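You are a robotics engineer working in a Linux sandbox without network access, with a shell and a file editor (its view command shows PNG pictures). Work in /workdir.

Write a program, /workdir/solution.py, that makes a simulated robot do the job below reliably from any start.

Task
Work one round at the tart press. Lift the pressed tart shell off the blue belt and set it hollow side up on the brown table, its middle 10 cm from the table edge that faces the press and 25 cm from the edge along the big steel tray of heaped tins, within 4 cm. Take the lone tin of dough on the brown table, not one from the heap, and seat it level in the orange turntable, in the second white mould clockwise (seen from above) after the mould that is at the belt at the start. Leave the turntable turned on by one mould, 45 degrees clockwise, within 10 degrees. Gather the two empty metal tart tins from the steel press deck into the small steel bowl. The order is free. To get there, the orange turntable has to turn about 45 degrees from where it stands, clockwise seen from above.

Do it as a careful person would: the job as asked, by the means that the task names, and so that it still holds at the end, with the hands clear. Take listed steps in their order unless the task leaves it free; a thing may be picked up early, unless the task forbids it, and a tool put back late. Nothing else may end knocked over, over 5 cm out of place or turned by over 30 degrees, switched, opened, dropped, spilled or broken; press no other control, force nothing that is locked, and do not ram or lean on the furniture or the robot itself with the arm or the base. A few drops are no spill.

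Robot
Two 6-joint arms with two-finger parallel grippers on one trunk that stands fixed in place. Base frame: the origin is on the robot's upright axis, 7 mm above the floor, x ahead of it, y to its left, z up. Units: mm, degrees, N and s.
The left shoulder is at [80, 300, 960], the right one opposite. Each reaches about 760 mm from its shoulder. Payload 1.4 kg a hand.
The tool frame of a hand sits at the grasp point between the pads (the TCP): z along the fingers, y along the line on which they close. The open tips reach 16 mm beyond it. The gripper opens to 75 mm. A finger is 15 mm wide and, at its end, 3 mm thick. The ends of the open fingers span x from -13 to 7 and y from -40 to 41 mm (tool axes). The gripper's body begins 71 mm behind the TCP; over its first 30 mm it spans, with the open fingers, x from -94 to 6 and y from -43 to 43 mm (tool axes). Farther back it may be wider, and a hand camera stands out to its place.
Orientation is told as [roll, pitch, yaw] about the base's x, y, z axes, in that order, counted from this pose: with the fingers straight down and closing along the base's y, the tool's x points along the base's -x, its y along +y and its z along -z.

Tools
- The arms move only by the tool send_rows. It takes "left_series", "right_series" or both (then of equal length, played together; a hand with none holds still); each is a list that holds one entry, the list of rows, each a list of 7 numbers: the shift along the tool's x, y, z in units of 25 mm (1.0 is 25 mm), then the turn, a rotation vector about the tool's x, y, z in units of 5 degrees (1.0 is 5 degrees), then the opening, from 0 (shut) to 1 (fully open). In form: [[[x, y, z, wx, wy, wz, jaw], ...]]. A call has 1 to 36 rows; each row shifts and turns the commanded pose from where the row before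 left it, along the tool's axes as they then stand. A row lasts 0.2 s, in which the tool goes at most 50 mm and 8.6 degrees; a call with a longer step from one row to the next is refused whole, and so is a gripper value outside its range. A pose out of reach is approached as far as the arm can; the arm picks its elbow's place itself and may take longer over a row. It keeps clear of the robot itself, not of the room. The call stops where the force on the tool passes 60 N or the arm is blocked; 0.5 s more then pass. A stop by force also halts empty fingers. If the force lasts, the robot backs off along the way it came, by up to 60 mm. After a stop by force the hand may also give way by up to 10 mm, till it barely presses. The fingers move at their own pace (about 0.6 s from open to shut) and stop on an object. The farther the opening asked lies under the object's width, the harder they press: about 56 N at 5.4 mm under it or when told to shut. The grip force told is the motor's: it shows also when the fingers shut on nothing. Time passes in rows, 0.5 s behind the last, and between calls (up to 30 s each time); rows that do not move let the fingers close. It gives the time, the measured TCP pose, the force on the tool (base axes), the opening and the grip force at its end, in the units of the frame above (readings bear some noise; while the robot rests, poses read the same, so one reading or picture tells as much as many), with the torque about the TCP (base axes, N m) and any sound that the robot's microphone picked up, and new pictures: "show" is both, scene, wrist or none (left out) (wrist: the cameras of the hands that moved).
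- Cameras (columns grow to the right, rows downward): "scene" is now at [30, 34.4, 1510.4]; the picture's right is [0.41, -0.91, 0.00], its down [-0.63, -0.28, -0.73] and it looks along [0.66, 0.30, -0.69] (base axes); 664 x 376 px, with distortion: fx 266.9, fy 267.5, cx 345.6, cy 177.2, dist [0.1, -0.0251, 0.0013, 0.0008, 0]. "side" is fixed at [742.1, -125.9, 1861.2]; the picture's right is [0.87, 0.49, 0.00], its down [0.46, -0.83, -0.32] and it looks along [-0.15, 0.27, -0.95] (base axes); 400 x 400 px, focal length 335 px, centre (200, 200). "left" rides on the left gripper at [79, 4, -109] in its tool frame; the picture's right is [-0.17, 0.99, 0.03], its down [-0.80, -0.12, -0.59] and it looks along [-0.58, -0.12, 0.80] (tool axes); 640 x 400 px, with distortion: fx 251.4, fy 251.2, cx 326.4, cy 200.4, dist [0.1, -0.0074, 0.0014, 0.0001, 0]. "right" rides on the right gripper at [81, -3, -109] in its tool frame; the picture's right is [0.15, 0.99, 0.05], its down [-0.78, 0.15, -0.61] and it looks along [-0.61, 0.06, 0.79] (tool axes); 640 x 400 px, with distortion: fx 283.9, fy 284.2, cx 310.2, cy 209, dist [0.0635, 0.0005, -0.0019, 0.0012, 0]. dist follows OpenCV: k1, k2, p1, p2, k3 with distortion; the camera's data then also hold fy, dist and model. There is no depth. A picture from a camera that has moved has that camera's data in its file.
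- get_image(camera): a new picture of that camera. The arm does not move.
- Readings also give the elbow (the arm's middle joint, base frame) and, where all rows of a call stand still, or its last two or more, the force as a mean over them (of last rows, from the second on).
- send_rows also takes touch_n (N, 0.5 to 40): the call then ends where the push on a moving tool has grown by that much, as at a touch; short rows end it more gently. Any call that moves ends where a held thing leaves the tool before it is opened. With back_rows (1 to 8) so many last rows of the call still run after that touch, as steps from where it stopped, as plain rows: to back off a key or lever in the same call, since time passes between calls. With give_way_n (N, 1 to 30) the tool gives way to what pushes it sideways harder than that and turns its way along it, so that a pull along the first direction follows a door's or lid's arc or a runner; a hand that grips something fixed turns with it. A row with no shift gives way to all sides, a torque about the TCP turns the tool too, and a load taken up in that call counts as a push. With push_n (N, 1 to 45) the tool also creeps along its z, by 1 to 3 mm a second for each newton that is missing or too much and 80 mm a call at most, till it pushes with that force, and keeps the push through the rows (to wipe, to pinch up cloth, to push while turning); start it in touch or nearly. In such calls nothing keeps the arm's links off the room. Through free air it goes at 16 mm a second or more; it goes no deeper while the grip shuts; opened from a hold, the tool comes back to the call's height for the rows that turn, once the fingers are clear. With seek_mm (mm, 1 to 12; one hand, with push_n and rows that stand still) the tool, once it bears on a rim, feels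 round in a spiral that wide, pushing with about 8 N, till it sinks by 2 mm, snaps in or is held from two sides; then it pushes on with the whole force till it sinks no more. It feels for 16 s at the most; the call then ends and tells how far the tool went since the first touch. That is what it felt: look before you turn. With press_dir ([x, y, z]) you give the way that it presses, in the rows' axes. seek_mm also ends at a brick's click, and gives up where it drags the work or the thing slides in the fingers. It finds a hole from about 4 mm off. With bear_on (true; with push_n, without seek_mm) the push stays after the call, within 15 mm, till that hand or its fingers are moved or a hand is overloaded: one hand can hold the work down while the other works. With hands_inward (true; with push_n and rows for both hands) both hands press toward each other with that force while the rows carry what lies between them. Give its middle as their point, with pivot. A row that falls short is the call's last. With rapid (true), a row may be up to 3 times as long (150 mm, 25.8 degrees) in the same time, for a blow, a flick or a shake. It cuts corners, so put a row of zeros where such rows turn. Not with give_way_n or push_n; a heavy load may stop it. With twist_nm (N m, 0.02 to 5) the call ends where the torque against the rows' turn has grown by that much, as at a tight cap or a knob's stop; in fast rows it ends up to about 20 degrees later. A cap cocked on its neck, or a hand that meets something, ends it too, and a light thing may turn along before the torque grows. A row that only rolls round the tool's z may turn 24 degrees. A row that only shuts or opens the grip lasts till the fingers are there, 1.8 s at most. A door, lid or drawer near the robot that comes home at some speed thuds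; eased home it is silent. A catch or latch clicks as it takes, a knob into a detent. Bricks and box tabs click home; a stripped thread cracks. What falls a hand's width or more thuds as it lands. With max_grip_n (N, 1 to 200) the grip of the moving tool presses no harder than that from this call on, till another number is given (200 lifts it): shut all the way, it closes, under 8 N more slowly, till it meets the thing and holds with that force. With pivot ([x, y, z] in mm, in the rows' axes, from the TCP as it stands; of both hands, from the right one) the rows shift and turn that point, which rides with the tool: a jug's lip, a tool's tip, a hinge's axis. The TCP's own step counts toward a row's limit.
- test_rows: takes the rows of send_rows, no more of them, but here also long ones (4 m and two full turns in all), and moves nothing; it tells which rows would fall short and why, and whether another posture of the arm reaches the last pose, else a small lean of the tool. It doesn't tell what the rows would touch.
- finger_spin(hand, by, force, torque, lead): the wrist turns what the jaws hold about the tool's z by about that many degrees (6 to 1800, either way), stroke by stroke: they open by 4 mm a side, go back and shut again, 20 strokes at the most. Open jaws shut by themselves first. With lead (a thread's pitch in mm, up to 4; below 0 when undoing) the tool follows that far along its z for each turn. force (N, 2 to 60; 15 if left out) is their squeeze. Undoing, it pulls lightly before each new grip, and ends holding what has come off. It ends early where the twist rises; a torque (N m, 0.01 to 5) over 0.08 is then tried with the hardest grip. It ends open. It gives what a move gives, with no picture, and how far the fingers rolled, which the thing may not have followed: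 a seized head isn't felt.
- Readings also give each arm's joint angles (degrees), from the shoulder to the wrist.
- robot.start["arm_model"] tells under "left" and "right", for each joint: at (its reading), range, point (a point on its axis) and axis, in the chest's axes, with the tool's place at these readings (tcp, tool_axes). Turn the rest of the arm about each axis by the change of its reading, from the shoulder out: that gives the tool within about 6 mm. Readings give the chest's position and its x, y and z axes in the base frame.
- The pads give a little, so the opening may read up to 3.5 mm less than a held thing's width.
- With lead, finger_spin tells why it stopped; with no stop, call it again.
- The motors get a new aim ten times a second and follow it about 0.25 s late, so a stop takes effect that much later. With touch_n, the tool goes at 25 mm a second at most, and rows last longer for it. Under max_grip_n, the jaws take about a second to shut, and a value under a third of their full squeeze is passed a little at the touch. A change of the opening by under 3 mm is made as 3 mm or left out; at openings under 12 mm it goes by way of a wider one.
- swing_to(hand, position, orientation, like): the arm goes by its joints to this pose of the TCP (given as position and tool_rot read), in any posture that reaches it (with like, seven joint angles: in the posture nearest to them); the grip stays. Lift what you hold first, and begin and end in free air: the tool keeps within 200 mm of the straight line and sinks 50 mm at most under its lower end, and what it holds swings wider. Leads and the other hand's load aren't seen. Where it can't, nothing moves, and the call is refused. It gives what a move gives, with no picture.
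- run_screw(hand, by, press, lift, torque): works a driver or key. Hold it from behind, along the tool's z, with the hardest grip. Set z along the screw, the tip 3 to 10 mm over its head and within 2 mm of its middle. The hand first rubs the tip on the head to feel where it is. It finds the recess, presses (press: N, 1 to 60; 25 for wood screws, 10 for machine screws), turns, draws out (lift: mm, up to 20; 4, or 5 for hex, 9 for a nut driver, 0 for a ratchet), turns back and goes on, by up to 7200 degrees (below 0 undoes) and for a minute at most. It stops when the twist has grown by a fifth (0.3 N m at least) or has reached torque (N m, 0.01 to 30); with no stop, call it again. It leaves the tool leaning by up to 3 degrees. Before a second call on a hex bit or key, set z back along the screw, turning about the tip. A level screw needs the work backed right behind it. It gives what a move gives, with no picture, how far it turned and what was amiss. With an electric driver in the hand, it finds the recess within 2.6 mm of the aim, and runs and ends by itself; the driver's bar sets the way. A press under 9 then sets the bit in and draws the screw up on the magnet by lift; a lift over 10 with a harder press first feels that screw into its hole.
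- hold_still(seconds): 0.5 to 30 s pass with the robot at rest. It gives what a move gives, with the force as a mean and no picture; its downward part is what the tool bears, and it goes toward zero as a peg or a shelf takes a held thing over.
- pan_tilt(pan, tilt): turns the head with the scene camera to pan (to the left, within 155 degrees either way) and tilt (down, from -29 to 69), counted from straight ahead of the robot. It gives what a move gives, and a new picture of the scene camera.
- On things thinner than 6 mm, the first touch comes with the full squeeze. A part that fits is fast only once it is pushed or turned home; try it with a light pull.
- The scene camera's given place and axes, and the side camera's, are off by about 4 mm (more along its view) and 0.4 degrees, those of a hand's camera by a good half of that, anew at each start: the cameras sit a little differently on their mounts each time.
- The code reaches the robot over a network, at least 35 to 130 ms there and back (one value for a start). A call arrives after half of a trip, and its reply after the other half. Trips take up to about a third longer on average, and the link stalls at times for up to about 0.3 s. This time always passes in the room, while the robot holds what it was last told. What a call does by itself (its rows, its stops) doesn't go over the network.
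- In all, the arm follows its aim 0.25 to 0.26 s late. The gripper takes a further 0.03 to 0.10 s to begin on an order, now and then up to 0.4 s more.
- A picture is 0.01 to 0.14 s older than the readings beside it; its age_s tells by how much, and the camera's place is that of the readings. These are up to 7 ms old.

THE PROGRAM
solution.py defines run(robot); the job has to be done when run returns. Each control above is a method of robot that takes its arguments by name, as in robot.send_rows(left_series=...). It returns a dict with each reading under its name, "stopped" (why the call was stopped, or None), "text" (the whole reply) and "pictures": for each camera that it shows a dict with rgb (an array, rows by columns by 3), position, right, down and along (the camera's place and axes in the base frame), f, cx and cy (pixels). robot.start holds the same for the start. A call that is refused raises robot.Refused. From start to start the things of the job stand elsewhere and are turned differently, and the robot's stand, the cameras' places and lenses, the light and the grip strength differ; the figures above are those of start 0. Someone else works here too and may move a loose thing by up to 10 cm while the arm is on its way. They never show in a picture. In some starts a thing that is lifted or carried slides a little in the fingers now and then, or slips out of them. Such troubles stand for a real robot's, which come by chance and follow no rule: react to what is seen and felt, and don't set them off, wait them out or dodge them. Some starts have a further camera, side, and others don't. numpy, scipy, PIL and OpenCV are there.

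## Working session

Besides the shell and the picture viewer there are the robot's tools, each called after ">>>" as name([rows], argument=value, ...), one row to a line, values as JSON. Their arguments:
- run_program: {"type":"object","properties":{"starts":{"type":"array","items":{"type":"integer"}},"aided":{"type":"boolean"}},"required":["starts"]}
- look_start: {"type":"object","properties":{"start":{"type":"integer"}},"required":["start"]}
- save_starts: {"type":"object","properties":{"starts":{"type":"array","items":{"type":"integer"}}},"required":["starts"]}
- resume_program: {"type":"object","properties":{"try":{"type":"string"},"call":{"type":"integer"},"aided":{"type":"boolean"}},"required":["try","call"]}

Start 0 reads:
time: 0.0
left_position: [398.7, 299.2, 885.6]
left_tool_rot: [0.5, -0.5, -0.6]
left_wrist_force: [0.6, 0.5, 0.4]
left_ft_torque: [0.01, -0.03, 0.01]
left_grip_width: 75.0
left_grasp_force: 0.0
left_joint angles: [0.4, 26.6, 0.0, 93.2, 59.7, 90.5, -0.2]
left_elbow: [198.1, 299.1, 1195.8]
right_position: [397.9, -300.9, 884.1]
right_tool_rot: [-0.4, -0.3, 0.3]
right_wrist_force: [0.3, -0.1, 0.4]
right_ft_torque: [0.01, -0.04, -0.02]
right_grip_width: 75.0
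right_grasp_force: 0.1
right_joint angles: [0.1, 26.8, 0.0, 93.4, 59.6, 90.4, -0.2]
right_elbow: [199.1, -300.1, 1196.0]
chest position: [-0.1, 0.1, 960.0]
chest axes: [[1.0, 0.0, 0.0], [0.0, 1.0, 0.0], [0.0, 0.0, 1.0]]
head pan, tilt: [24.4, 43.5]
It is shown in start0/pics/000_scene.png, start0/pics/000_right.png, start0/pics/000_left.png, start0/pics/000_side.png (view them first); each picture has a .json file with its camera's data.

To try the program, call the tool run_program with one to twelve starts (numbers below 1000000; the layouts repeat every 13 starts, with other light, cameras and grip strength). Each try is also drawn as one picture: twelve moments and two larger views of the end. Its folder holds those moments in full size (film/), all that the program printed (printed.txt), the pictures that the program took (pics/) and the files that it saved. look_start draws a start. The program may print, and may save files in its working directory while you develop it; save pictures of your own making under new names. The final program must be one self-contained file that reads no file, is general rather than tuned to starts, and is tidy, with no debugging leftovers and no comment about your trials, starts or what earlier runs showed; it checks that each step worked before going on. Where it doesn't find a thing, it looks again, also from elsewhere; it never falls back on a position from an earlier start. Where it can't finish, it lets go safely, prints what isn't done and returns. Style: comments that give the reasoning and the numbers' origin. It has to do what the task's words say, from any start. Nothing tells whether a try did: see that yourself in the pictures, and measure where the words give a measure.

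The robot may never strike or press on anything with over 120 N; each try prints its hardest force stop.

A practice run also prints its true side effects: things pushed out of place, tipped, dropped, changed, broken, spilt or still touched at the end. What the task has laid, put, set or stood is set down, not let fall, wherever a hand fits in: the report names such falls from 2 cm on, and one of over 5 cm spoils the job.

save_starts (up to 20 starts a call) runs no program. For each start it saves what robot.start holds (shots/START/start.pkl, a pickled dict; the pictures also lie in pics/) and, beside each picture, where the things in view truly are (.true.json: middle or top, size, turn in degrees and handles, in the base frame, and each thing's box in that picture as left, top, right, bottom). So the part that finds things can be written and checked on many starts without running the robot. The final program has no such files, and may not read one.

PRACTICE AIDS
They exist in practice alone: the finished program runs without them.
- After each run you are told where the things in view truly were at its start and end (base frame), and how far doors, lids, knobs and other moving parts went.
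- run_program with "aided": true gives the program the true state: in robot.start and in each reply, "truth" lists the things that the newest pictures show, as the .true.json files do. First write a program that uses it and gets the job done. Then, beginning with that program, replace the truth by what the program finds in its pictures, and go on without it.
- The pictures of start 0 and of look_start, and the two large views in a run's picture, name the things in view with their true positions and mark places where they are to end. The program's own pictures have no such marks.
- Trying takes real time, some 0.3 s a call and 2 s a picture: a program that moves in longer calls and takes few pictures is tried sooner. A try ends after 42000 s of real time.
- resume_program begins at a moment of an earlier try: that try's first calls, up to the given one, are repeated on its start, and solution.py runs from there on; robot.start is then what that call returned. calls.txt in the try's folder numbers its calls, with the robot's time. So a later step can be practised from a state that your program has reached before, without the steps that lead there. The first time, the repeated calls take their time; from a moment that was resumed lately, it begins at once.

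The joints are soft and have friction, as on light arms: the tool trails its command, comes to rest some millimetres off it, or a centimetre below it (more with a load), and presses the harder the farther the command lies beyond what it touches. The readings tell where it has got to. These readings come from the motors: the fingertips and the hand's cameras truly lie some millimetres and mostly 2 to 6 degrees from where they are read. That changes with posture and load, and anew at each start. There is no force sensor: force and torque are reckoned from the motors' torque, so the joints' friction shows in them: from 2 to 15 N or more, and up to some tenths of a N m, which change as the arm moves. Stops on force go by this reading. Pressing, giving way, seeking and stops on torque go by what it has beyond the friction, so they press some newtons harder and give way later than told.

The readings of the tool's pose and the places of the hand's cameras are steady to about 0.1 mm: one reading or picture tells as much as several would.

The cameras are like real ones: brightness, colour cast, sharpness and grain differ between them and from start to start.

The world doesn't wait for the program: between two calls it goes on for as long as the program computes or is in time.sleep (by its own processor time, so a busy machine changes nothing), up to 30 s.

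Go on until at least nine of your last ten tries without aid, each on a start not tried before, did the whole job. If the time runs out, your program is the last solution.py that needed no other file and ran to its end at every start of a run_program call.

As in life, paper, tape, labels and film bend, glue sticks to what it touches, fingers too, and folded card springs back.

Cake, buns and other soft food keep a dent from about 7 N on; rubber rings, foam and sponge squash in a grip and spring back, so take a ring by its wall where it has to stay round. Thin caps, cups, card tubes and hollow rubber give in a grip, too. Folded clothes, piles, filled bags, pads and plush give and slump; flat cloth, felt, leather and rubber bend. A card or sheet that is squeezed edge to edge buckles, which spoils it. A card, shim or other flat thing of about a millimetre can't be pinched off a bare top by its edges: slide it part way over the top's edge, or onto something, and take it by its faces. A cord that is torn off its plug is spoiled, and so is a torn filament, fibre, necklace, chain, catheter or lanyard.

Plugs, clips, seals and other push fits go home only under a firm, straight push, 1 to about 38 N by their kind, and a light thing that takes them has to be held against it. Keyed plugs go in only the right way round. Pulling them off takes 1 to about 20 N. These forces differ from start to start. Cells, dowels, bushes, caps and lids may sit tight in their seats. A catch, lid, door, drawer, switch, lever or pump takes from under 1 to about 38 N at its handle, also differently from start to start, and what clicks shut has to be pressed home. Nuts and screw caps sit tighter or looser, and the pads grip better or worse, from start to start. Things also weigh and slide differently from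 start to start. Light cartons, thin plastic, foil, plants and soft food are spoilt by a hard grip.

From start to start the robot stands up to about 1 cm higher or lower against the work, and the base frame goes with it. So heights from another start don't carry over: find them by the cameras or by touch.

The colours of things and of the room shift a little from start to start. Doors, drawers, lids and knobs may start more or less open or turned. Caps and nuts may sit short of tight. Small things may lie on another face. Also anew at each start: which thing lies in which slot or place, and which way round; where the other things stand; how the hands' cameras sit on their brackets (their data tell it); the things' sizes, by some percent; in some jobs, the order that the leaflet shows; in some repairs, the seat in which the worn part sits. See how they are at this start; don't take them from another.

```bash
cd /workdir; ls -laR . | head -50; for f in start0/pics/*.json; do echo $f; cat $f; echo; done; nproc; python3 -c "import cv2, scipy, numpy; print(cv2.__version__, scipy.__version__, numpy.__version__)"
```

```text
.:
total 16
drwxr-xr-x  4 agent agent 4096 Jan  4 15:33 .
drwxr-xr-x 22 root  root  4096 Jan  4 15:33 ..
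drwxr-xr-x  2 agent agent 4096 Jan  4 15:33 pics
drwxr-xr-x  3 agent agent 4096 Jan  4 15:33 start0

./pics:
total 8
drwxr-xr-x 2 agent agent 4096 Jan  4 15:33 .
drwxr-xr-x 4 agent agent 4096 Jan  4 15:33 ..

./start0:
total 12
drwxr-xr-x 3 agent agent 4096 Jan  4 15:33 .
drwxr-xr-x 4 agent agent 4096 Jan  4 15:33 ..
drwxr-xr-x 2 agent agent 4096 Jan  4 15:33 pics

./start0/pics:
total 1392
drwxr-xr-x 2 agent agent   4096 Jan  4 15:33 .
drwxr-xr-x 3 agent agent   4096 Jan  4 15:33 ..
-rw-r--r-- 1 agent agent    271 Jan  1  1970 000_left.json
-rw-r--r-- 1 agent agent 323539 Jan  1  1970 000_left.png
-rw-r--r-- 1 agent agent    274 Jan  1  1970 000_right.json
-rw-r--r-- 1 agent agent 418536 Jan  1  1970 000_right.png
-rw-r--r-- 1 agent agent    266 Jan  1  1970 000_scene.json
-rw-r--r-- 1 agent agent 361548 Jan  1  1970 000_scene.png
-rw-r--r-- 1 agent agent    193 Jan  1  1970 000_side.json
-rw-r--r-- 1 agent agent 289932 Jan  1  1970 000_side.png
start0/pics/000_left.json
{"position": [319.2, 301.9, 995.8], "right": [0.1767, 0.984, -0.0217], "down": [0.7894, -0.1285, 0.6003], "along": [0.5879, -0.1232, -0.7995], "f": 251.4, "cx": 326.4, "cy": 200.4, "fy": 251.2, "dist": [0.1, -0.0074, 0.0014, 0.0001, 0], "model": "radial", "age_s": 0.037}
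start0/pics/000_right.json
{"position": [316.6, -303.5, 992.9], "right": [-0.1546, 0.9865, -0.0524], "down": [0.7779, 0.1543, 0.6092], "along": [0.6091, 0.0534, -0.7912], "f": 283.9, "cx": 310.2, "cy": 209.0, "fy": 284.2, "dist": [0.0635, 0.0005, -0.0019, 0.0012, 0], "model": "radial", "age_s": 0.04}
start0/pics/000_scene.json
{"position": [30.0, 34.4, 1510.4], "right": [0.4126, -0.9109, 0.0], "down": [-0.6267, -0.2839, -0.7257], "along": [0.661, 0.2994, -0.688], "f": 266.9, "cx": 345.6, "cy": 177.2, "fy": 267.5, "dist": [0.1, -0.0251, 0.0013, 0.0008, 0], "model": "radial", "age_s": 0.02}
start0/pics/000_side.json
{"position": [742.1, -125.9, 1861.2], "right": [0.8724, 0.4888, 0.0], "down": [0.4639, -0.828, -0.315], "along": [-0.154, 0.2748, -0.9491], "f": 335.4, "cx": 200.0, "cy": 200.0, "age_s": 0.041}
2
4.12.0 1.16.1 2.3.5
```

View /workdir/start0/pics/000_scene.png

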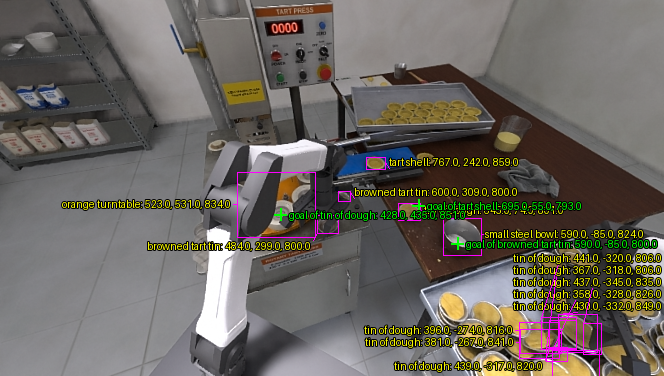

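View /workdir/start0/pics/000_right.png

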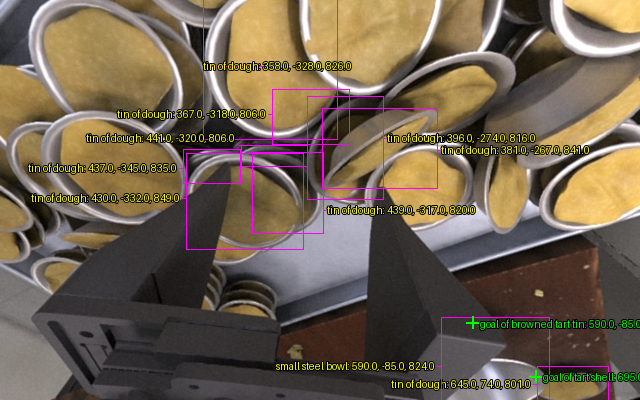

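View /workdir/start0/pics/000_left.png

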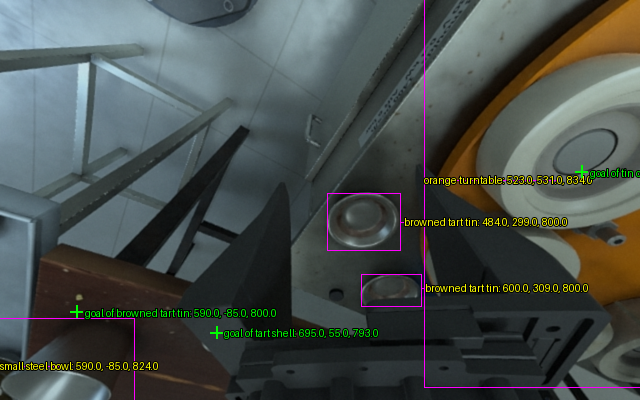

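View /workdir/start0/pics/000_side.png

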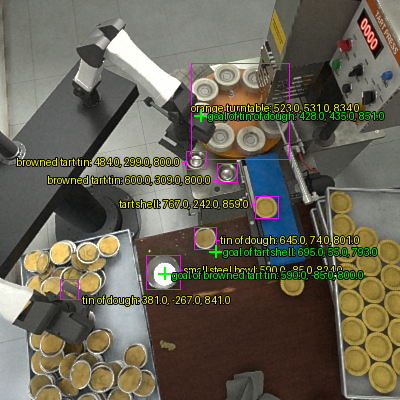

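>>> save_starts(starts=[0,1,2,3,4,5,6,7,8,9,10,11,12,13,14,15,16,17,18,19])

```text
shots/0: start.pkl, pics/000_scene.true.json, pics/000_right.true.json, pics/000_left.true.json, pics/000_side.true.json
shots/1: start.pkl, pics/000_scene.true.json, pics/000_right.true.json, pics/000_left.true.json, pics/000_side.true.json
shots/2: start.pkl, pics/000_scene.true.json, pics/000_right.true.json, pics/000_left.true.json, pics/000_side.true.json
shots/3: start.pkl, pics/000_scene.true.json, pics/000_right.true.json, pics/000_left.true.json, pics/000_side.true.json
shots/4: start.pkl, pics/000_scene.true.json, pics/000_right.true.json, pics/000_left.true.json, pics/000_side.true.json
shots/5: start.pkl, pics/000_scene.true.json, pics/000_right.true.json, pics/000_left.true.json, pics/000_side.true.json
shots/6: start.pkl, pics/000_scene.true.json, pics/000_right.true.json, pics/000_left.true.json, pics/000_side.true.json
shots/7: start.pkl, pics/000_scene.true.json, pics/000_right.true.json, pics/000_left.true.json, pics/000_side.true.json
shots/8: start.pkl, pics/000_scene.true.json, pics/000_right.true.json, pics/000_left.true.json, pics/000_side.true.json
shots/9: start.pkl, pics/000_scene.true.json, pics/000_right.true.json, pics/000_left.true.json, pics/000_side.true.json
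shots/10: start.pkl, pics/000_scene.true.json, pics/000_right.true.json, pics/000_left.true.json, pics/000_side.true.json
start 11: the simulator could not run this start; take another
start 12: the simulator could not run this start; take another
start 13: the simulator could not run this start; take another
shots/14: start.pkl, pics/000_scene.true.json, pics/000_right.true.json, pics/000_left.true.json, pics/000_side.true.json
shots/15: start.pkl, pics/000_scene.true.json, pics/000_right.true.json, pics/000_left.true.json, pics/000_side.true.json
shots/16: start.pkl, pics/000_scene.true.json, pics/000_right.true.json, pics/000_left.true.json, pics/000_side.true.json
start 17: the simulator could not run this start; take another
shots/18: start.pkl, pics/000_scene.true.json, pics/000_right.true.json, pics/000_left.true.json, pics/000_side.true.json
shots/19: start.pkl, pics/000_scene.true.json, pics/000_right.true.json, pics/000_left.true.json, pics/000_side.true.json
```

```bash
cd /workdir; ls shots/0 shots/0/pics; cat shots/0/pics/000_scene.true.json; echo; cat shots/0/pics/000_side.true.json; python3 -c "
import pickle
s=pickle.load(open('shots/0/start.pkl','rb'))
for k,v in s.items():
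    if k=='pictures':
        for c,p in v.items(): print(c,{a:(b if a!='rgb' else b.shape) for a,b in p.items()})
    else: print(k,repr(v))
"
```

```text
shots/0:
pics
start.pkl

shots/0/pics:
000_left.json
000_left.png
000_left.true.json
000_right.json
000_right.png
000_right.true.json
000_scene.json
000_scene.png
000_scene.true.json
000_side.json
000_side.png
000_side.true.json
{"time_s": 0.0, "things": [{"name": "tart shell", "centre": [767.0, 242.0, 859.0], "size": [68.0, 71.0, 14.0], "yaw": -144.0, "tilt": 3, "foot_top_z": [850.0, 868.0], "box": [366, 157, 385, 169]}, {"name": "brown table", "top": [718.0, -60.0, 793.0], "size": [340.0, 340.0], "yaw": -138.0}, {"name": "tin of dough", "centre": [645.0, 74.0, 801.0], "size": [70.0, 71.0, 14.0], "yaw": -23.0, "tilt": 0, "foot_top_z": [793.0, 808.0], "box": [398, 203, 420, 220]}, {"name": "front mould", "top": [428.0, 435.0, 851.0], "size": [74.0, 74.0], "yaw": -138.0}, {"name": "orange turntable", "centre": [523.0, 531.0, 834.0], "moves": "turns", "axis": [0.0, 0.0, -1.0], "pivot": [523.0, 531.0, 823.0], "now": -0.0, "shut_open": [0.0, 360.0], "box": [237, 172, 315, 237]}, {"name": "browned tart tin", "centre": [484.0, 299.0, 800.0], "size": [68.0, 71.0, 13.0], "yaw": 138.0, "tilt": 0, "foot_top_z": [793.0, 807.0], "box": [317, 215, 338, 233]}, {"name": "small steel bowl", "centre": [590.0, -85.0, 824.0], "size": [100.0, 98.0, 61.0], "yaw": -45.0, "tilt": 0, "foot_top_z": [793.0, 854.0], "box": [443, 218, 481, 255]}, {"name": "browned tart tin", "centre": [600.0, 309.0, 800.0], "size": [68.0, 71.0, 13.0], "yaw": -139.0, "tilt": 0, "foot_top_z": [793.0, 807.0], "box": [338, 191, 350, 201]}, {"name": "tin of dough", "centre": [430.0, -332.0, 849.0], "size": [70.0, 71.0, 14.0], "yaw": -56.0, "tilt": 0, "foot_top_z": [842.0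, 857.0], "box": [558, 314, 597, 352]}, {"name": "tin of dough", "centre": [381.0, -267.0, 841.0], "size": [70.0, 71.0, 14.0], "yaw": -106.0, "tilt": 53, "foot_top_z": [803.0, 879.0], "box": [520, 329, 561, 353]}, {"name": "tin of dough", "centre": [396.0, -274.0, 816.0], "size": [70.0, 71.0, 14.0], "yaw": 4.0, "tilt": 31, "foot_top_z": [791.0, 842.0], "box": [519, 322, 559, 358]}, {"name": "tin of dough", "centre": [358.0, -328.0, 826.0], "size": [70.0, 71.0, 14.0], "yaw": 87.0, "tilt": 15, "foot_top_z": [807.0, 844.0], "box": [552, 350, 599, 386]}, {"name": "tin of dough", "centre": [437.0, -345.0, 835.0], "size": [70.0, 71.0, 14.0], "yaw": 85.0, "tilt": 0, "foot_top_z": [827.0, 842.0], "box": [583, 323, 601, 354]}, {"name": "tin of dough", "centre": [439.0, -317.0, 820.0], "size": [70.0, 71.0, 14.0], "yaw": 151.0, "tilt": 0, "foot_top_z": [813.0, 828.0], "box": [549, 320, 576, 348]}, {"name": "tin of dough", "centre": [367.0, -318.0, 806.0], "size": [70.0, 71.0, 14.0], "yaw": -145.0, "tilt": 0, "foot_top_z": [799.0, 813.0], "box": [546, 347, 567, 361]}, {"name": "tin of dough", "centre": [441.0, -320.0, 806.0], "size": [70.0, 71.0, 14.0], "yaw": -128.0, "tilt": 0, "foot_top_z": [798.0, 813.0], "box": [541, 317, 576, 349]}]}
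{"time_s": 0.0, "things": [{"name": "tart shell", "centre": [767.0, 242.0, 859.0], "size": [68.0, 71.0, 14.0], "yaw": -144.0, "tilt": 3, "foot_top_z": [850.0, 868.0], "box": [255, 196, 278, 218]}, {"name": "brown table", "top": [718.0, -60.0, 793.0], "size": [340.0, 340.0], "yaw": -138.0}, {"name": "tin of dough", "centre": [645.0, 74.0, 801.0], "size": [70.0, 71.0, 14.0], "yaw": -23.0, "tilt": 0, "foot_top_z": [793.0, 808.0], "box": [194, 227, 216, 249]}, {"name": "front mould", "top": [428.0, 435.0, 851.0], "size": [74.0, 74.0], "yaw": -138.0}, {"name": "orange turntable", "centre": [523.0, 531.0, 834.0], "moves": "turns", "axis": [0.0, 0.0, -1.0], "pivot": [523.0, 531.0, 823.0], "now": -0.0, "shut_open": [0.0, 360.0], "box": [191, 63, 289, 159]}, {"name": "browned tart tin", "centre": [484.0, 299.0, 800.0], "size": [68.0, 71.0, 13.0], "yaw": 138.0, "tilt": 0, "foot_top_z": [793.0, 807.0], "box": [186, 151, 206, 169]}, {"name": "small steel bowl", "centre": [590.0, -85.0, 824.0], "size": [100.0, 98.0, 61.0], "yaw": -45.0, "tilt": 0, "foot_top_z": [793.0, 854.0], "box": [146, 255, 180, 289]}, {"name": "browned tart tin", "centre": [600.0, 309.0, 800.0], "size": [68.0, 71.0, 13.0], "yaw": -139.0, "tilt": 0, "foot_top_z": [793.0, 807.0], "box": [217, 163, 237, 182]}, {"name": "tin of dough", "centre": [430.0, -332.0, 849.0], "size": [70.0, 71.0, 14.0], "yaw": -56.0, "tilt": 0, "foot_top_z": [842.0, 857.0]}, {"name": "tin of dough", "centre": [381.0, -267.0, 841.0], "size": [70.0, 71.0, 14.0], "yaw": -106.0, "tilt": 53, "foot_top_z": [803.0, 879.0], "box": [60, 279, 78, 299]}, {"name": "tin of dough", "centre": [396.0, -274.0, 816.0], "size": [70.0, 71.0, 14.0], "yaw": 4.0, "tilt": 31, "foot_top_z": [791.0, 842.0]}, {"name": "tin of dough", "centre": [358.0, -328.0, 826.0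], "size": [70.0, 71.0, 14.0], "yaw": 87.0, "tilt": 15, "foot_top_z": [807.0, 844.0]}, {"name": "tin of dough", "centre": [437.0, -345.0, 835.0], "size": [70.0, 71.0, 14.0], "yaw": 85.0, "tilt": 0, "foot_top_z": [827.0, 842.0]}, {"name": "tin of dough", "centre": [439.0, -317.0, 820.0], "size": [70.0, 71.0, 14.0], "yaw": 151.0, "tilt": 0, "foot_top_z": [813.0, 828.0]}, {"name": "tin of dough", "centre": [367.0, -318.0, 806.0], "size": [70.0, 71.0, 14.0], "yaw": -145.0, "tilt": 0, "foot_top_z": [799.0, 813.0]}, {"name": "tin of dough", "centre": [441.0, -320.0, 806.0], "size": [70.0, 71.0, 14.0], "yaw": -128.0, "tilt": 0, "foot_top_z": [798.0, 813.0]}]}stopped None
text 'time: 0.0\nleft_position: [398.7, 299.2, 885.6]\nleft_tool_rot: [0.5, -0.5, -0.6]\nleft_wrist_force: [0.6, 0.5, 0.4]\nleft_ft_torque: [0.01, -0.03, 0.01]\nleft_grip_width: 75.0\nleft_grasp_force: 0.0\nleft_joint angles: [0.4, 26.6, 0.0, 93.2, 59.7, 90.5, -0.2]\nleft_elbow: [198.1, 299.1, 1195.8]\nright_position: [397.9, -300.9, 884.1]\nright_tool_rot: [-0.4, -0.3, 0.3]\nright_wrist_force: [0.3, -0.1, 0.4]\nright_ft_torque: [0.01, -0.04, -0.02]\nright_grip_width: 75.0\nright_grasp_force: 0.1\nright_joint angles: [0.1, 26.8, 0.0, 93.4, 59.6, 90.4, -0.2]\nright_elbow: [199.1, -300.1, 1196.0]\nchest position: [-0.1, 0.1, 960.0]\nchest axes: [[1.0, 0.0, 0.0], [0.0, 1.0, 0.0], [0.0, 0.0, 1.0]]\nhead pan, tilt: [24.4, 43.5]'
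time 0.0
left_position [398.7, 299.2, 885.6]
left_tool_rot [0.5, -0.5, -0.6]
left_wrist_force [0.6, 0.5, 0.4]
left_ft_torque [0.01, -0.03, 0.01]
left_grip_width 75.0
left_grasp_force 0.0
left_joint angles [0.4, 26.6, 0.0, 93.2, 59.7, 90.5, -0.2]
left_elbow [198.1, 299.1, 1195.8]
right_position [397.9, -300.9, 884.1]
right_tool_rot [-0.4, -0.3, 0.3]
right_wrist_force [0.3, -0.1, 0.4]
right_ft_torque [0.01, -0.04, -0.02]
right_grip_width 75.0
right_grasp_force 0.1
right_joint angles [0.1, 26.8, 0.0, 93.4, 59.6, 90.4, -0.2]
right_elbow [199.1, -300.1, 1196.0]
chest position [-0.1, 0.1, 960.0]
chest axes [[1.0, 0.0, 0.0], [0.0, 1.0, 0.0], [0.0, 0.0, 1.0]]
head pan, tilt [24.4, 43.5]
scene {'position': array([  30. ,   34.4, 1510.4]), 'right': array([ 0.4126, -0.9109,  0.    ]), 'down': array([-0.6267, -0.2839, -0.7257]), 'along': array([ 0.661 ,  0.2994, -0.688 ]), 'f': 266.9, 'cx': 345.6, 'cy': 177.2, 'fy': 267.5, 'dist': array([ 0.1   , -0.0251,  0.0013,  0.0008,  0.    ]), 'model': 'radial', 'age_s': 0.02, 'rgb': (376, 664, 3)}
right {'position': array([ 316.6, -303.5,  992.9]), 'right': array([-0.1546,  0.9865, -0.0524]), 'down': array([0.7779, 0.1543, 0.6092]), 'along': array([ 0.6091,  0.0534, -0.7912]), 'f': 283.9, 'cx': 310.2, 'cy': 209.0, 'fy': 284.2, 'dist': array([ 0.0635,  0.0005, -0.0019,  0.0012,  0.    ]), 'model': 'radial', 'age_s': 0.04, 'rgb': (400, 640, 3)}
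left {'position': array([319.2, 301.9, 995.8]), 'right': array([ 0.1767,  0.984 , -0.0217]), 'down': array([ 0.7894, -0.1285,  0.6003]), 'along': array([ 0.5879, -0.1232, -0.7995]), 'f': 251.4, 'cx': 326.4, 'cy': 200.4, 'fy': 251.2, 'dist': array([ 0.1   , -0.0074,  0.0014,  0.0001,  0.    ]), 'model': 'radial', 'age_s': 0.037, 'rgb': (400, 640, 3)}
side {'position': array([ 742.1, -125.9, 1861.2]), 'right': array([0.8724, 0.4888, 0.    ]), 'down': array([ 0.4639, -0.828 , -0.315 ]), 'along': array([-0.154 ,  0.2748, -0.9491]), 'f': 335.4, 'cx': 200.0, 'cy': 200.0, 'age_s': 0.041, 'rgb': (400, 400, 3)}
arm_model {'left': {'at': [0.41, 26.6, 0.0, 93.21, 59.7, 90.5, -0.23], 'range': [[-148.0, 173.0], [-88.0, 118.0], [0.0, 0.0], [2.0, 175.0], [-88.0, 88.0], [2.0, 178.0], [-118.0, 118.0]], 'point': [[60.0, 300.0, -40.9], [80.0, 299.8, 0.0], [80.0, 299.8, 0.0], [198.2, 299.0, 236.1], [440.6, 297.3, 166.3], [480.7, 297.0, 92.6], [441.5, 297.6, 57.0]], 'axis': [[0.0, 0.0, -1.0], [0.0071, 1.0, 0.0], [0.0, 0.0, 0.0], [0.0071, 1.0, 0.0], [0.0071, 1.0, 0.0], [0.9999, -0.0071, 0.0085], [-0.0086, -0.0086, 0.9999]], 'slides': [False, False, False, False, False, False, False], 'tcp': [398.7, 299.2, -74.4], 'tool_axes': [[-0.9999, 0.0112, -0.0085], [0.0112, 0.9999, 0.0087], [0.0086, 0.0086, -0.9999]]}, 'right': {'at': [0.06, 26.77, 0.0, 93.35, 59.62, 90.39, -0.25], 'range': [[-148.0, 173.0], [-88.0, 118.0], [0.0, 0.0], [2.0, 175.0], [-88.0, 88.0], [2.0, 178.0], [-118.0, 118.0]], 'point': [[60.0, -300.0, -40.9], [80.0, -300.0, 0.0], [80.0, -300.0, 0.0], [198.9, -299.8, 235.7], [440.9, -299.5, 164.7], [480.8, -299.5, 90.8], [441.4, -299.8, 55.4]], 'axis': [[0.0, 0.0, 1.0], [-0.0011, 1.0, 0.0], [0.0, 0.0, 0.0], [-0.0011, 1.0, 0.0], [-0.0011, 1.0, 0.0], [-1.0, -0.0011, -0.0045], [0.0045, -0.0067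, -1.0]], 'slides': [False, False, False, False, False, False, False], 'tcp': [398.0, -300.9, -75.8], 'tool_axes': [[-1.0, -0.0054, -0.0045], [-0.0054, 1.0, -0.0067], [0.0045, -0.0067, -1.0]]}}
```

```bash
cd /workdir; mkdir -p tmp; cat > summ.py <<'E'
import pickle,json,glob,os,sys
import numpy as np
for d in sorted(glob.glob('shots/*'),key=lambda s:int(s.split('/')[1])):
    if not os.path.exists(d+'/start.pkl'): continue
    s=pickle.load(open(d+'/start.pkl','rb'))
    seen={}
    for f in glob.glob(d+'/pics/*.true.json'):
        for t in json.load(open(f))['things']:
            p=t.get('centre',t.get('top'))
            seen[(t['name'],tuple(p))]=t
    print(d,list(s['pictures']),s['head pan, tilt'],s['left_position'],s['right_position'],[ (k,p['f'],p['rgb'].shape[:2]) for k,p in s['pictures'].items()])
    for (n,p),t in sorted(seen.items()):
        if n=='tin of dough' and p[1]<-180: continue
        print('    ',n,p,t.get('size'),t.get('yaw'),t.get('tilt'),t.get('foot_top_z'),t.get('now'))
E
python3 summ.py
```

```text
shots/0 ['scene', 'right', 'left', 'side'] [24.4, 43.5] [398.7, 299.2, 885.6] [397.9, -300.9, 884.1] [('scene', 266.9, (376, 664)), ('right', 283.9, (400, 640)), ('left', 251.4, (400, 640)), ('side', 335.4, (400, 400))]
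     brown table (718.0, -60.0, 793.0) [340.0, 340.0] -138.0 None None None
     browned tart tin (484.0, 299.0, 800.0) [68.0, 71.0, 13.0] 138.0 0 [793.0, 807.0] None
     browned tart tin (600.0, 309.0, 800.0) [68.0, 71.0, 13.0] -139.0 0 [793.0, 807.0] None
     front mould (428.0, 435.0, 851.0) [74.0, 74.0] -138.0 None None None
     orange turntable (523.0, 531.0, 834.0) None None None None -0.0
     small steel bowl (590.0, -85.0, 824.0) [100.0, 98.0, 61.0] -45.0 0 [793.0, 854.0] None
     tart shell (767.0, 242.0, 859.0) [68.0, 71.0, 14.0] -144.0 3 [850.0, 868.0] None
     tin of dough (645.0, 74.0, 801.0) [70.0, 71.0, 14.0] -23.0 0 [793.0, 808.0] None
shots/1 ['scene', 'right', 'left', 'side'] [26.5, 54.7] [396.2, 302.8, 884.3] [398.2, -299.9, 885.1] [('scene', 292.4, (376, 664)), ('right', 280.8, (400, 640)), ('left', 243.9, (400, 640)), ('side', 403.6, (400, 400))]
     brown table (712.0, 25.0, 804.0) [340.0, 340.0] -133.0 None None None
     browned tart tin (439.0, 370.0, 810.0) [68.0, 71.0, 13.0] -151.0 0 [804.0, 817.0] None
     browned tart tin (576.0, 372.0, 810.0) [68.0, 71.0, 13.0] -58.0 0 [804.0, 817.0] None
     front mould (385.0, 496.0, 861.0) [74.0, 74.0] -133.0 None None None
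     orange turntable (472.0, 599.0, 844.0) None None None None -0.0
     small steel bowl (596.0, -38.0, 834.0) [100.0, 98.0, 61.0] 71.0 0 [804.0, 864.0] None
     tart shell (743.0, 334.0, 869.0) [68.0, 71.0, 14.0] -131.0 3 [860.0, 878.0] None
     tin of dough (628.0, 155.0, 811.0) [70.0, 71.0, 14.0] -166.0 0 [804.0, 818.0] None
shots/2 ['scene', 'right', 'left', 'side'] [25.1, 49.0] [187.7, 626.7, 882.2] [397.2, -302.7, 884.4] [('scene', 295.2, (376, 664)), ('right', 229.9, (400, 640)), ('left', 250.8, (400, 640)), ('side', 347.8, (400, 400))]
     brown table (705.0, 82.0, 795.0) [340.0, 340.0] -129.0 None None None
     browned tart tin (443.0, 394.0, 801.0) [68.0, 71.0, 13.0] -129.0 0 [794.0, 808.0] None
     browned tart tin (541.0, 416.0, 801.0) [68.0, 71.0, 13.0] -54.0 0 [794.0, 808.0] None
     checked cloth (197.0, 645.0, 794.0) None None None None None
     dough crumb (255.0, 672.0, 835.0) [7.0, 7.0, 5.0] -29.0 0 [832.0, 837.0] None
     front mould (341.0, 524.0, 852.0) [74.0, 74.0] -129.0 None None None
     orange turntable (419.0, 634.0, 835.0) None None None None -0.0
     small steel bowl (582.0, 94.0, 825.0) [100.0, 98.0, 61.0] 61.0 0 [794.0, 855.0] None
     tart shell (718.0, 375.0, 859.0) [68.0, 71.0, 14.0] -134.0 3 [850.0, 868.0] None
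     tin of dough (633.0, 218.0, 802.0) [70.0, 71.0, 14.0] -10.0 0 [794.0, 809.0] None
shots/3 ['scene', 'right', 'left', 'side'] [11.3, 55.4] [396.4, 299.9, 885.3] [396.5, -299.5, 884.1] [('scene', 315.0, (376, 664)), ('right', 263.5, (400, 640)), ('left', 258.7, (400, 640)), ('side', 374.6, (400, 400))]
     brown table (756.0, -68.0, 802.0) [340.0, 340.0] -134.0 None None None
     browned tart tin (523.0, 266.0, 809.0) [68.0, 71.0, 13.0] -134.0 0 [802.0, 816.0] None
     browned tart tin (623.0, 279.0, 809.0) [68.0, 71.0, 13.0] -59.0 0 [802.0, 816.0] None
     front mould (433.0, 405.0, 859.0) [74.0, 74.0] -134.0 None None None
     orange turntable (521.0, 508.0, 843.0) None None None None -0.0
     small steel bowl (612.0, -118.0, 833.0) [100.0, 98.0, 61.0] -15.0 0 [802.0, 863.0] None
     tart shell (794.0, 237.0, 867.0) [68.0, 71.0, 14.0] -134.0 3 [859.0, 876.0] None
     tin of dough (647.0, 28.0, 809.0) [70.0, 71.0, 14.0] 128.0 0 [802.0, 817.0] None
shots/4 ['scene', 'right', 'left', 'side'] [32.7, 52.0] [397.3, 300.6, 886.1] [306.1, -302.4, 884.5] [('scene', 303.5, (376, 664)), ('right', 210.1, (400, 640)), ('left', 217.4, (400, 640)), ('side', 351.9, (400, 400))]
     brown table (740.0, -41.0, 808.0) [340.0, 340.0] -132.0 None None None
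     browned tart tin (497.0, 286.0, 815.0) [68.0, 71.0, 13.0] -132.0 0 [808.0, 821.0] None
     browned tart tin (597.0, 302.0, 815.0) [68.0, 71.0, 13.0] -57.0 0 [808.0, 821.0] None
     front mould (403.0, 422.0, 865.0) [74.0, 74.0] -132.0 None None None
     orange turntable (488.0, 527.0, 849.0) None None None None -0.0
     small steel bowl (620.0, -74.0, 838.0) [100.0, 98.0, 61.0] 45.0 0 [808.0, 869.0] None
     tart shell (770.0, 255.0, 873.0) [68.0, 71.0, 14.0] -135.0 3 [864.0, 882.0] None
     tin of dough (679.0, 87.0, 815.0) [70.0, 71.0, 14.0] 178.0 0 [808.0, 823.0] None
shots/5 ['scene', 'right', 'left', 'side'] [51.1, 58.0] [187.4, 624.8, 880.8] [398.0, -298.5, 884.4] [('scene', 227.9, (376, 664)), ('right', 216.1, (400, 640)), ('left', 219.0, (400, 640)), ('side', 496.5, (400, 400))]
     brown table (604.0, 506.0, 795.0) [340.0, 340.0] -91.0 None None None
     browned tart tin (191.0, 576.0, 802.0) [68.0, 71.0, 13.0] 96.0 0 [795.0, 809.0] None
     browned tart tin (274.0, 674.0, 802.0) [68.0, 71.0, 13.0] -33.0 0 [795.0, 809.0] None
     dough crumb (109.0, 615.0, 835.0) [8.0, 7.0, 4.0] -91.0 0 [833.0, 837.0] None
     eighth ejector pin (131.0, 865.0, 841.0) None None None None -0.0
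     first ejector pin (174.0, 771.0, 841.0) None None None None -0.0
     fourth ejector pin (-52.0, 667.0, 841.0) None None None None -0.0
     front mould (45.0, 631.0, 853.0) [74.0, 74.0] -91.0 None None None
     orange turntable (40.0, 766.0, 836.0) None None None None -0.0
     second ejector pin (139.0, 674.0, 841.0) None None None None -0.0
     slotted guard door (33.0, 836.0, 995.0) None None None None 0.0
     small steel bowl (536.0, 401.0, 826.0) [100.0, 98.0, 61.0] -111.0 0 [795.0, 856.0] None
     sweep arm (142.0, 859.0, 888.0) None None None None 0.0
     tart shell (429.0, 750.0, 860.0) [68.0, 71.0, 14.0] -89.0 3 [851.0, 869.0] None
     third ejector pin (45.0, 631.0, 841.0) None None None None -0.0
     tin of dough (473.0, 530.0, 803.0) [70.0, 71.0, 14.0] 53.0 0 [795.0, 810.0] None
shots/6 ['scene', 'right', 'left', 'side'] [14.8, 49.1] [398.1, 299.5, 884.9] [305.7, -300.2, 885.6] [('scene', 271.2, (376, 664)), ('right', 215.8, (400, 640)), ('left', 259.3, (400, 640)), ('side', 383.3, (400, 400))]
     brown table (715.0, -6.0, 807.0) [340.0, 340.0] -134.0 None None None
     browned tart tin (442.0, 337.0, 813.0) [68.0, 71.0, 13.0] 136.0 0 [807.0, 820.0] None
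     browned tart tin (574.0, 326.0, 813.0) [68.0, 71.0, 13.0] -22.0 0 [807.0, 820.0] None
     front mould (390.0, 466.0, 864.0) [74.0, 74.0] -134.0 None None None
     orange turntable (478.0, 569.0, 847.0) None None None None -0.0
     small steel bowl (667.0, -36.0, 837.0) [100.0, 98.0, 61.0] -36.0 0 [807.0, 867.0] None
     tart shell (745.0, 301.0, 872.0) [68.0, 71.0, 14.0] -132.0 3 [863.0, 881.0] None
     tin of dough (616.0, 125.0, 814.0) [70.0, 71.0, 14.0] 87.0 0 [807.0, 821.0] None
shots/7 ['scene', 'right', 'left', 'side'] [21.8, 48.8] [395.9, 302.8, 888.8] [394.0, -299.4, 884.3] [('scene', 260.0, (376, 664)), ('right', 269.9, (400, 640)), ('left', 237.3, (400, 640)), ('side', 368.0, (400, 400))]
     brown table (763.0, -74.0, 792.0) [340.0, 340.0] -135.0 None None None
     browned tart tin (537.0, 265.0, 799.0) [68.0, 71.0, 13.0] -135.0 0 [792.0, 805.0] None
     browned tart tin (637.0, 276.0, 799.0) [68.0, 71.0, 13.0] -60.0 0 [792.0, 805.0] None
     front mould (450.0, 405.0, 849.0) [74.0, 74.0] -135.0 None None None
     orange turntable (540.0, 506.0, 833.0) None None None None -0.0
     small steel bowl (681.0, -99.0, 822.0) [100.0, 98.0, 61.0] -53.0 0 [792.0, 853.0] None
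     tart shell (806.0, 235.0, 857.0) [68.0, 71.0, 14.0] -135.0 3 [849.0, 866.0] None
     tin of dough (692.0, 67.0, 799.0) [70.0, 71.0, 14.0] -58.0 0 [792.0, 806.0] None
shots/8 ['scene', 'right', 'left', 'side'] [15.8, 39.4] [397.7, 303.0, 885.6] [306.4, -302.9, 884.7] [('scene', 301.8, (376, 664)), ('right', 280.3, (400, 640)), ('left', 247.2, (400, 640)), ('side', 401.7, (400, 400))]
     brown table (753.0, -81.0, 810.0) [340.0, 340.0] -139.0 None None None
     browned tart tin (552.0, 273.0, 816.0) [68.0, 71.0, 13.0] -139.0 0 [810.0, 823.0] None
     browned tart tin (653.0, 277.0, 816.0) [68.0, 71.0, 13.0] -64.0 0 [810.0, 823.0] None
     front mould (475.0, 420.0, 867.0) [74.0, 74.0] -139.0 None None None
     orange turntable (572.0, 514.0, 850.0) None None None None -0.0
     small steel bowl (659.0, -163.0, 840.0) [100.0, 98.0, 61.0] 148.0 0 [810.0, 870.0] None
     tart shell (816.0, 228.0, 875.0) [68.0, 71.0, 14.0] -146.0 3 [866.0, 884.0] None
     tin of dough (679.0, 54.0, 817.0) [70.0, 71.0, 14.0] -83.0 0 [810.0, 824.0] None
shots/9 ['scene', 'right', 'left', 'side'] [32.5, 44.1] [396.6, 298.1, 887.4] [393.7, -303.0, 884.3] [('scene', 302.6, (376, 664)), ('right', 255.3, (400, 640)), ('left', 272.7, (400, 640)), ('side', 522.0, (400, 400))]
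     brown table (758.0, 16.0, 794.0) [340.0, 340.0] -128.0 None None None
     browned tart tin (472.0, 344.0, 801.0) [68.0, 71.0, 13.0] -129.0 0 [794.0, 807.0] None
     browned tart tin (609.0, 336.0, 801.0) [68.0, 71.0, 13.0] 51.0 0 [794.0, 807.0] None
     front mould (391.0, 456.0, 851.0) [74.0, 74.0] -128.0 None None None
     orange turntable (469.0, 566.0, 835.0) None None None None -0.0
     small steel bowl (672.0, -34.0, 824.0) [100.0, 98.0, 61.0] -146.0 0 [794.0, 855.0] None
     tart shell (773.0, 305.0, 859.0) [68.0, 71.0, 14.0] -131.0 3 [850.0, 867.0] None
     tin of dough (670.0, 131.0, 801.0) [70.0, 71.0, 14.0] 170.0 0 [794.0, 808.0] None
shots/10 ['scene', 'right', 'left', 'side'] [24.9, 55.6] [397.7, 300.7, 885.7] [394.2, -297.2, 884.8] [('scene', 248.4, (376, 664)), ('right', 238.1, (400, 640)), ('left', 236.8, (400, 640)), ('side', 351.6, (400, 400))]
     brown table (754.0, -61.0, 791.0) [340.0, 340.0] -135.0 None None None
     browned tart tin (492.0, 296.0, 798.0) [68.0, 71.0, 13.0] 132.0 0 [791.0, 804.0] None
     browned tart tin (639.0, 285.0, 798.0) [68.0, 71.0, 13.0] -74.0 0 [791.0, 804.0] None
     front mould (440.0, 419.0, 848.0) [74.0, 74.0] -135.0 None None None
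     orange turntable (530.0, 519.0, 832.0) None None None None -0.0
     small steel bowl (688.0, -119.0, 821.0) [100.0, 98.0, 61.0] 3.0 0 [791.0, 852.0] None
     tart shell (801.0, 249.0, 856.0) [68.0, 71.0, 14.0] -141.0 3 [847.0, 865.0] None
     tin of dough (668.0, 70.0, 798.0) [70.0, 71.0, 14.0] -170.0 0 [791.0, 806.0] None
shots/14 ['scene', 'right', 'left', 'side'] [33.0, 45.2] [396.4, 299.6, 884.5] [398.2, -299.7, 885.2] [('scene', 243.0, (376, 664)), ('right', 235.3, (400, 640)), ('left', 276.7, (400, 640)), ('side', 368.3, (400, 400))]
     brown table (712.0, 25.0, 804.0) [340.0, 340.0] -133.0 None None None
     browned tart tin (439.0, 370.0, 810.0) [68.0, 71.0, 13.0] -151.0 0 [804.0, 817.0] None
     browned tart tin (576.0, 372.0, 810.0) [68.0, 71.0, 13.0] -58.0 0 [804.0, 817.0] None
     front mould (385.0, 496.0, 861.0) [74.0, 74.0] -133.0 None None None
     orange turntable (472.0, 599.0, 844.0) None None None None -0.0
     small steel bowl (596.0, -38.0, 834.0) [100.0, 98.0, 61.0] 71.0 0 [804.0, 864.0] None
     tart shell (743.0, 334.0, 869.0) [68.0, 71.0, 14.0] -131.0 3 [860.0, 878.0] None
     tin of dough (628.0, 155.0, 811.0) [70.0, 71.0, 14.0] -166.0 0 [804.0, 818.0] None
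shots/15 ['scene', 'right', 'left', 'side'] [45.8, 55.5] [188.6, 626.2, 883.0] [397.6, -302.9, 884.7] [('scene', 314.0, (376, 664)), ('right', 218.0, (400, 640)), ('left', 263.2, (400, 640)), ('side', 366.2, (400, 400))]
     brown table (705.0, 82.0, 795.0) [340.0, 340.0] -129.0 None None None
     browned tart tin (443.0, 394.0, 801.0) [68.0, 71.0, 13.0] -129.0 0 [794.0, 808.0] None
     browned tart tin (541.0, 416.0, 801.0) [68.0, 71.0, 13.0] -54.0 0 [794.0, 808.0] None
     checked cloth (197.0, 645.0, 794.0) None None None None None
     dough crumb (255.0, 672.0, 835.0) [7.0, 7.0, 5.0] -29.0 0 [832.0, 837.0] None
     front mould (341.0, 524.0, 852.0) [74.0, 74.0] -129.0 None None None
     orange turntable (419.0, 634.0, 835.0) None None None None -0.0
     small steel bowl (582.0, 94.0, 825.0) [100.0, 98.0, 61.0] 61.0 0 [794.0, 855.0] None
     tart shell (718.0, 375.0, 859.0) [68.0, 71.0, 14.0] -134.0 3 [850.0, 868.0] None
     tin of dough (633.0, 218.0, 802.0) [70.0, 71.0, 14.0] -10.0 0 [794.0, 809.0] None
shots/16 ['scene', 'right', 'left', 'side'] [29.6, 56.7] [396.6, 301.6, 884.7] [396.2, -301.2, 884.1] [('scene', 222.3, (376, 664)), ('right', 270.6, (400, 640)), ('left', 231.7, (400, 640)), ('side', 370.8, (400, 400))]
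     brown table (756.0, -68.0, 802.0) [340.0, 340.0] -134.0 None None None
     browned tart tin (523.0, 266.0, 809.0) [68.0, 71.0, 13.0] -134.0 0 [802.0, 816.0] None
     browned tart tin (623.0, 279.0, 809.0) [68.0, 71.0, 13.0] -59.0 0 [802.0, 816.0] None
     front mould (433.0, 405.0, 859.0) [74.0, 74.0] -134.0 None None None
     orange turntable (521.0, 508.0, 843.0) None None None None -0.0
     small steel bowl (612.0, -118.0, 833.0) [100.0, 98.0, 61.0] -15.0 0 [802.0, 863.0] None
     tart shell (794.0, 237.0, 867.0) [68.0, 71.0, 14.0] -134.0 3 [859.0, 876.0] None
     tin of dough (647.0, 28.0, 809.0) [70.0, 71.0, 14.0] 128.0 0 [802.0, 817.0] None
shots/18 ['scene', 'right', 'left', 'side'] [64.2, 55.3] [187.4, 625.1, 882.4] [397.8, -301.0, 884.0] [('scene', 259.7, (376, 664)), ('right', 262.3, (400, 640)), ('left', 234.2, (400, 640)), ('side', 303.1, (400, 400))]
     brown table (604.0, 506.0, 795.0) [340.0, 340.0] -91.0 None None None
     browned tart tin (191.0, 576.0, 802.0) [68.0, 71.0, 13.0] 96.0 0 [795.0, 809.0] None
     browned tart tin (274.0, 674.0, 802.0) [68.0, 71.0, 13.0] -33.0 0 [795.0, 809.0] None
     dough crumb (109.0, 615.0, 835.0) [8.0, 7.0, 4.0] -91.0 0 [833.0, 837.0] None
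     eighth ejector pin (131.0, 865.0, 841.0) None None None None -0.0
     first ejector pin (174.0, 771.0, 841.0) None None None None -0.0
     fourth ejector pin (-52.0, 667.0, 841.0) None None None None -0.0
     front mould (45.0, 631.0, 853.0) [74.0, 74.0] -91.0 None None None
     orange turntable (40.0, 766.0, 836.0) None None None None -0.0
     second ejector pin (139.0, 674.0, 841.0) None None None None -0.0
     slotted guard door (33.0, 836.0, 995.0) None None None None 0.0
     small steel bowl (536.0, 401.0, 826.0) [100.0, 98.0, 61.0] -111.0 0 [795.0, 856.0] None
     sweep arm (142.0, 859.0, 888.0) None None None None 0.0
     tart shell (429.0, 750.0, 860.0) [68.0, 71.0, 14.0] -89.0 3 [851.0, 869.0] None
     third ejector pin (45.0, 631.0, 841.0) None None None None -0.0
     tin of dough (473.0, 530.0, 803.0) [70.0, 71.0, 14.0] 53.0 0 [795.0, 810.0] None
shots/19 ['scene', 'right', 'left', 'side'] [25.1, 44.3] [398.2, 300.0, 884.7] [306.4, -300.1, 885.8] [('scene', 305.9, (376, 664)), ('right', 239.1, (400, 640)), ('left', 277.4, (400, 640)), ('side', 521.9, (400, 400))]
     brown table (715.0, -6.0, 807.0) [340.0, 340.0] -134.0 None None None
     browned tart tin (442.0, 337.0, 813.0) [68.0, 71.0, 13.0] 136.0 0 [807.0, 820.0] None
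     browned tart tin (574.0, 328.0, 813.0) [68.0, 71.0, 13.0] -22.0 0 [807.0, 820.0] None
     front mould (390.0, 466.0, 864.0) [74.0, 74.0] -134.0 None None None
     orange turntable (478.0, 569.0, 847.0) None None None None -0.0
     small steel bowl (667.0, -36.0, 837.0) [100.0, 98.0, 61.0] -36.0 0 [807.0, 867.0] None
     tart shell (745.0, 301.0, 872.0) [68.0, 71.0, 14.0] -132.0 3 [863.0, 881.0] None
     tin of dough (616.0, 125.0, 814.0) [70.0, 71.0, 14.0] 87.0 0 [807.0, 821.0] None
```

```bash
cd /workdir; python3 -c "
import cv2,glob,numpy as np
ds=sorted(glob.glob('shots/*'),key=lambda s:int(s.split('/')[1]))
ims=[cv2.imread(d+'/pics/000_scene.png') for d in ds]
ims=[cv2.resize(i,(664,376)) for i in ims if i is not None]
cv2.imwrite('tmp/a.png',np.vstack([np.hstack(ims[i:i+3]) for i in range(0,12,3)]))
i=cv2.imread('shots/0/pics/000_scene.png'); cv2.imwrite('tmp/b.png',cv2.resize(i,None,fx=2.5,fy=2.5,interpolation=cv2.INTER_CUBIC))
i=cv2.imread('shots/0/pics/000_side.png'); cv2.imwrite('tmp/c.png',cv2.resize(i,None,fx=3,fy=3,interpolation=cv2.INTER_CUBIC))
"
```

```text
(no output)
```

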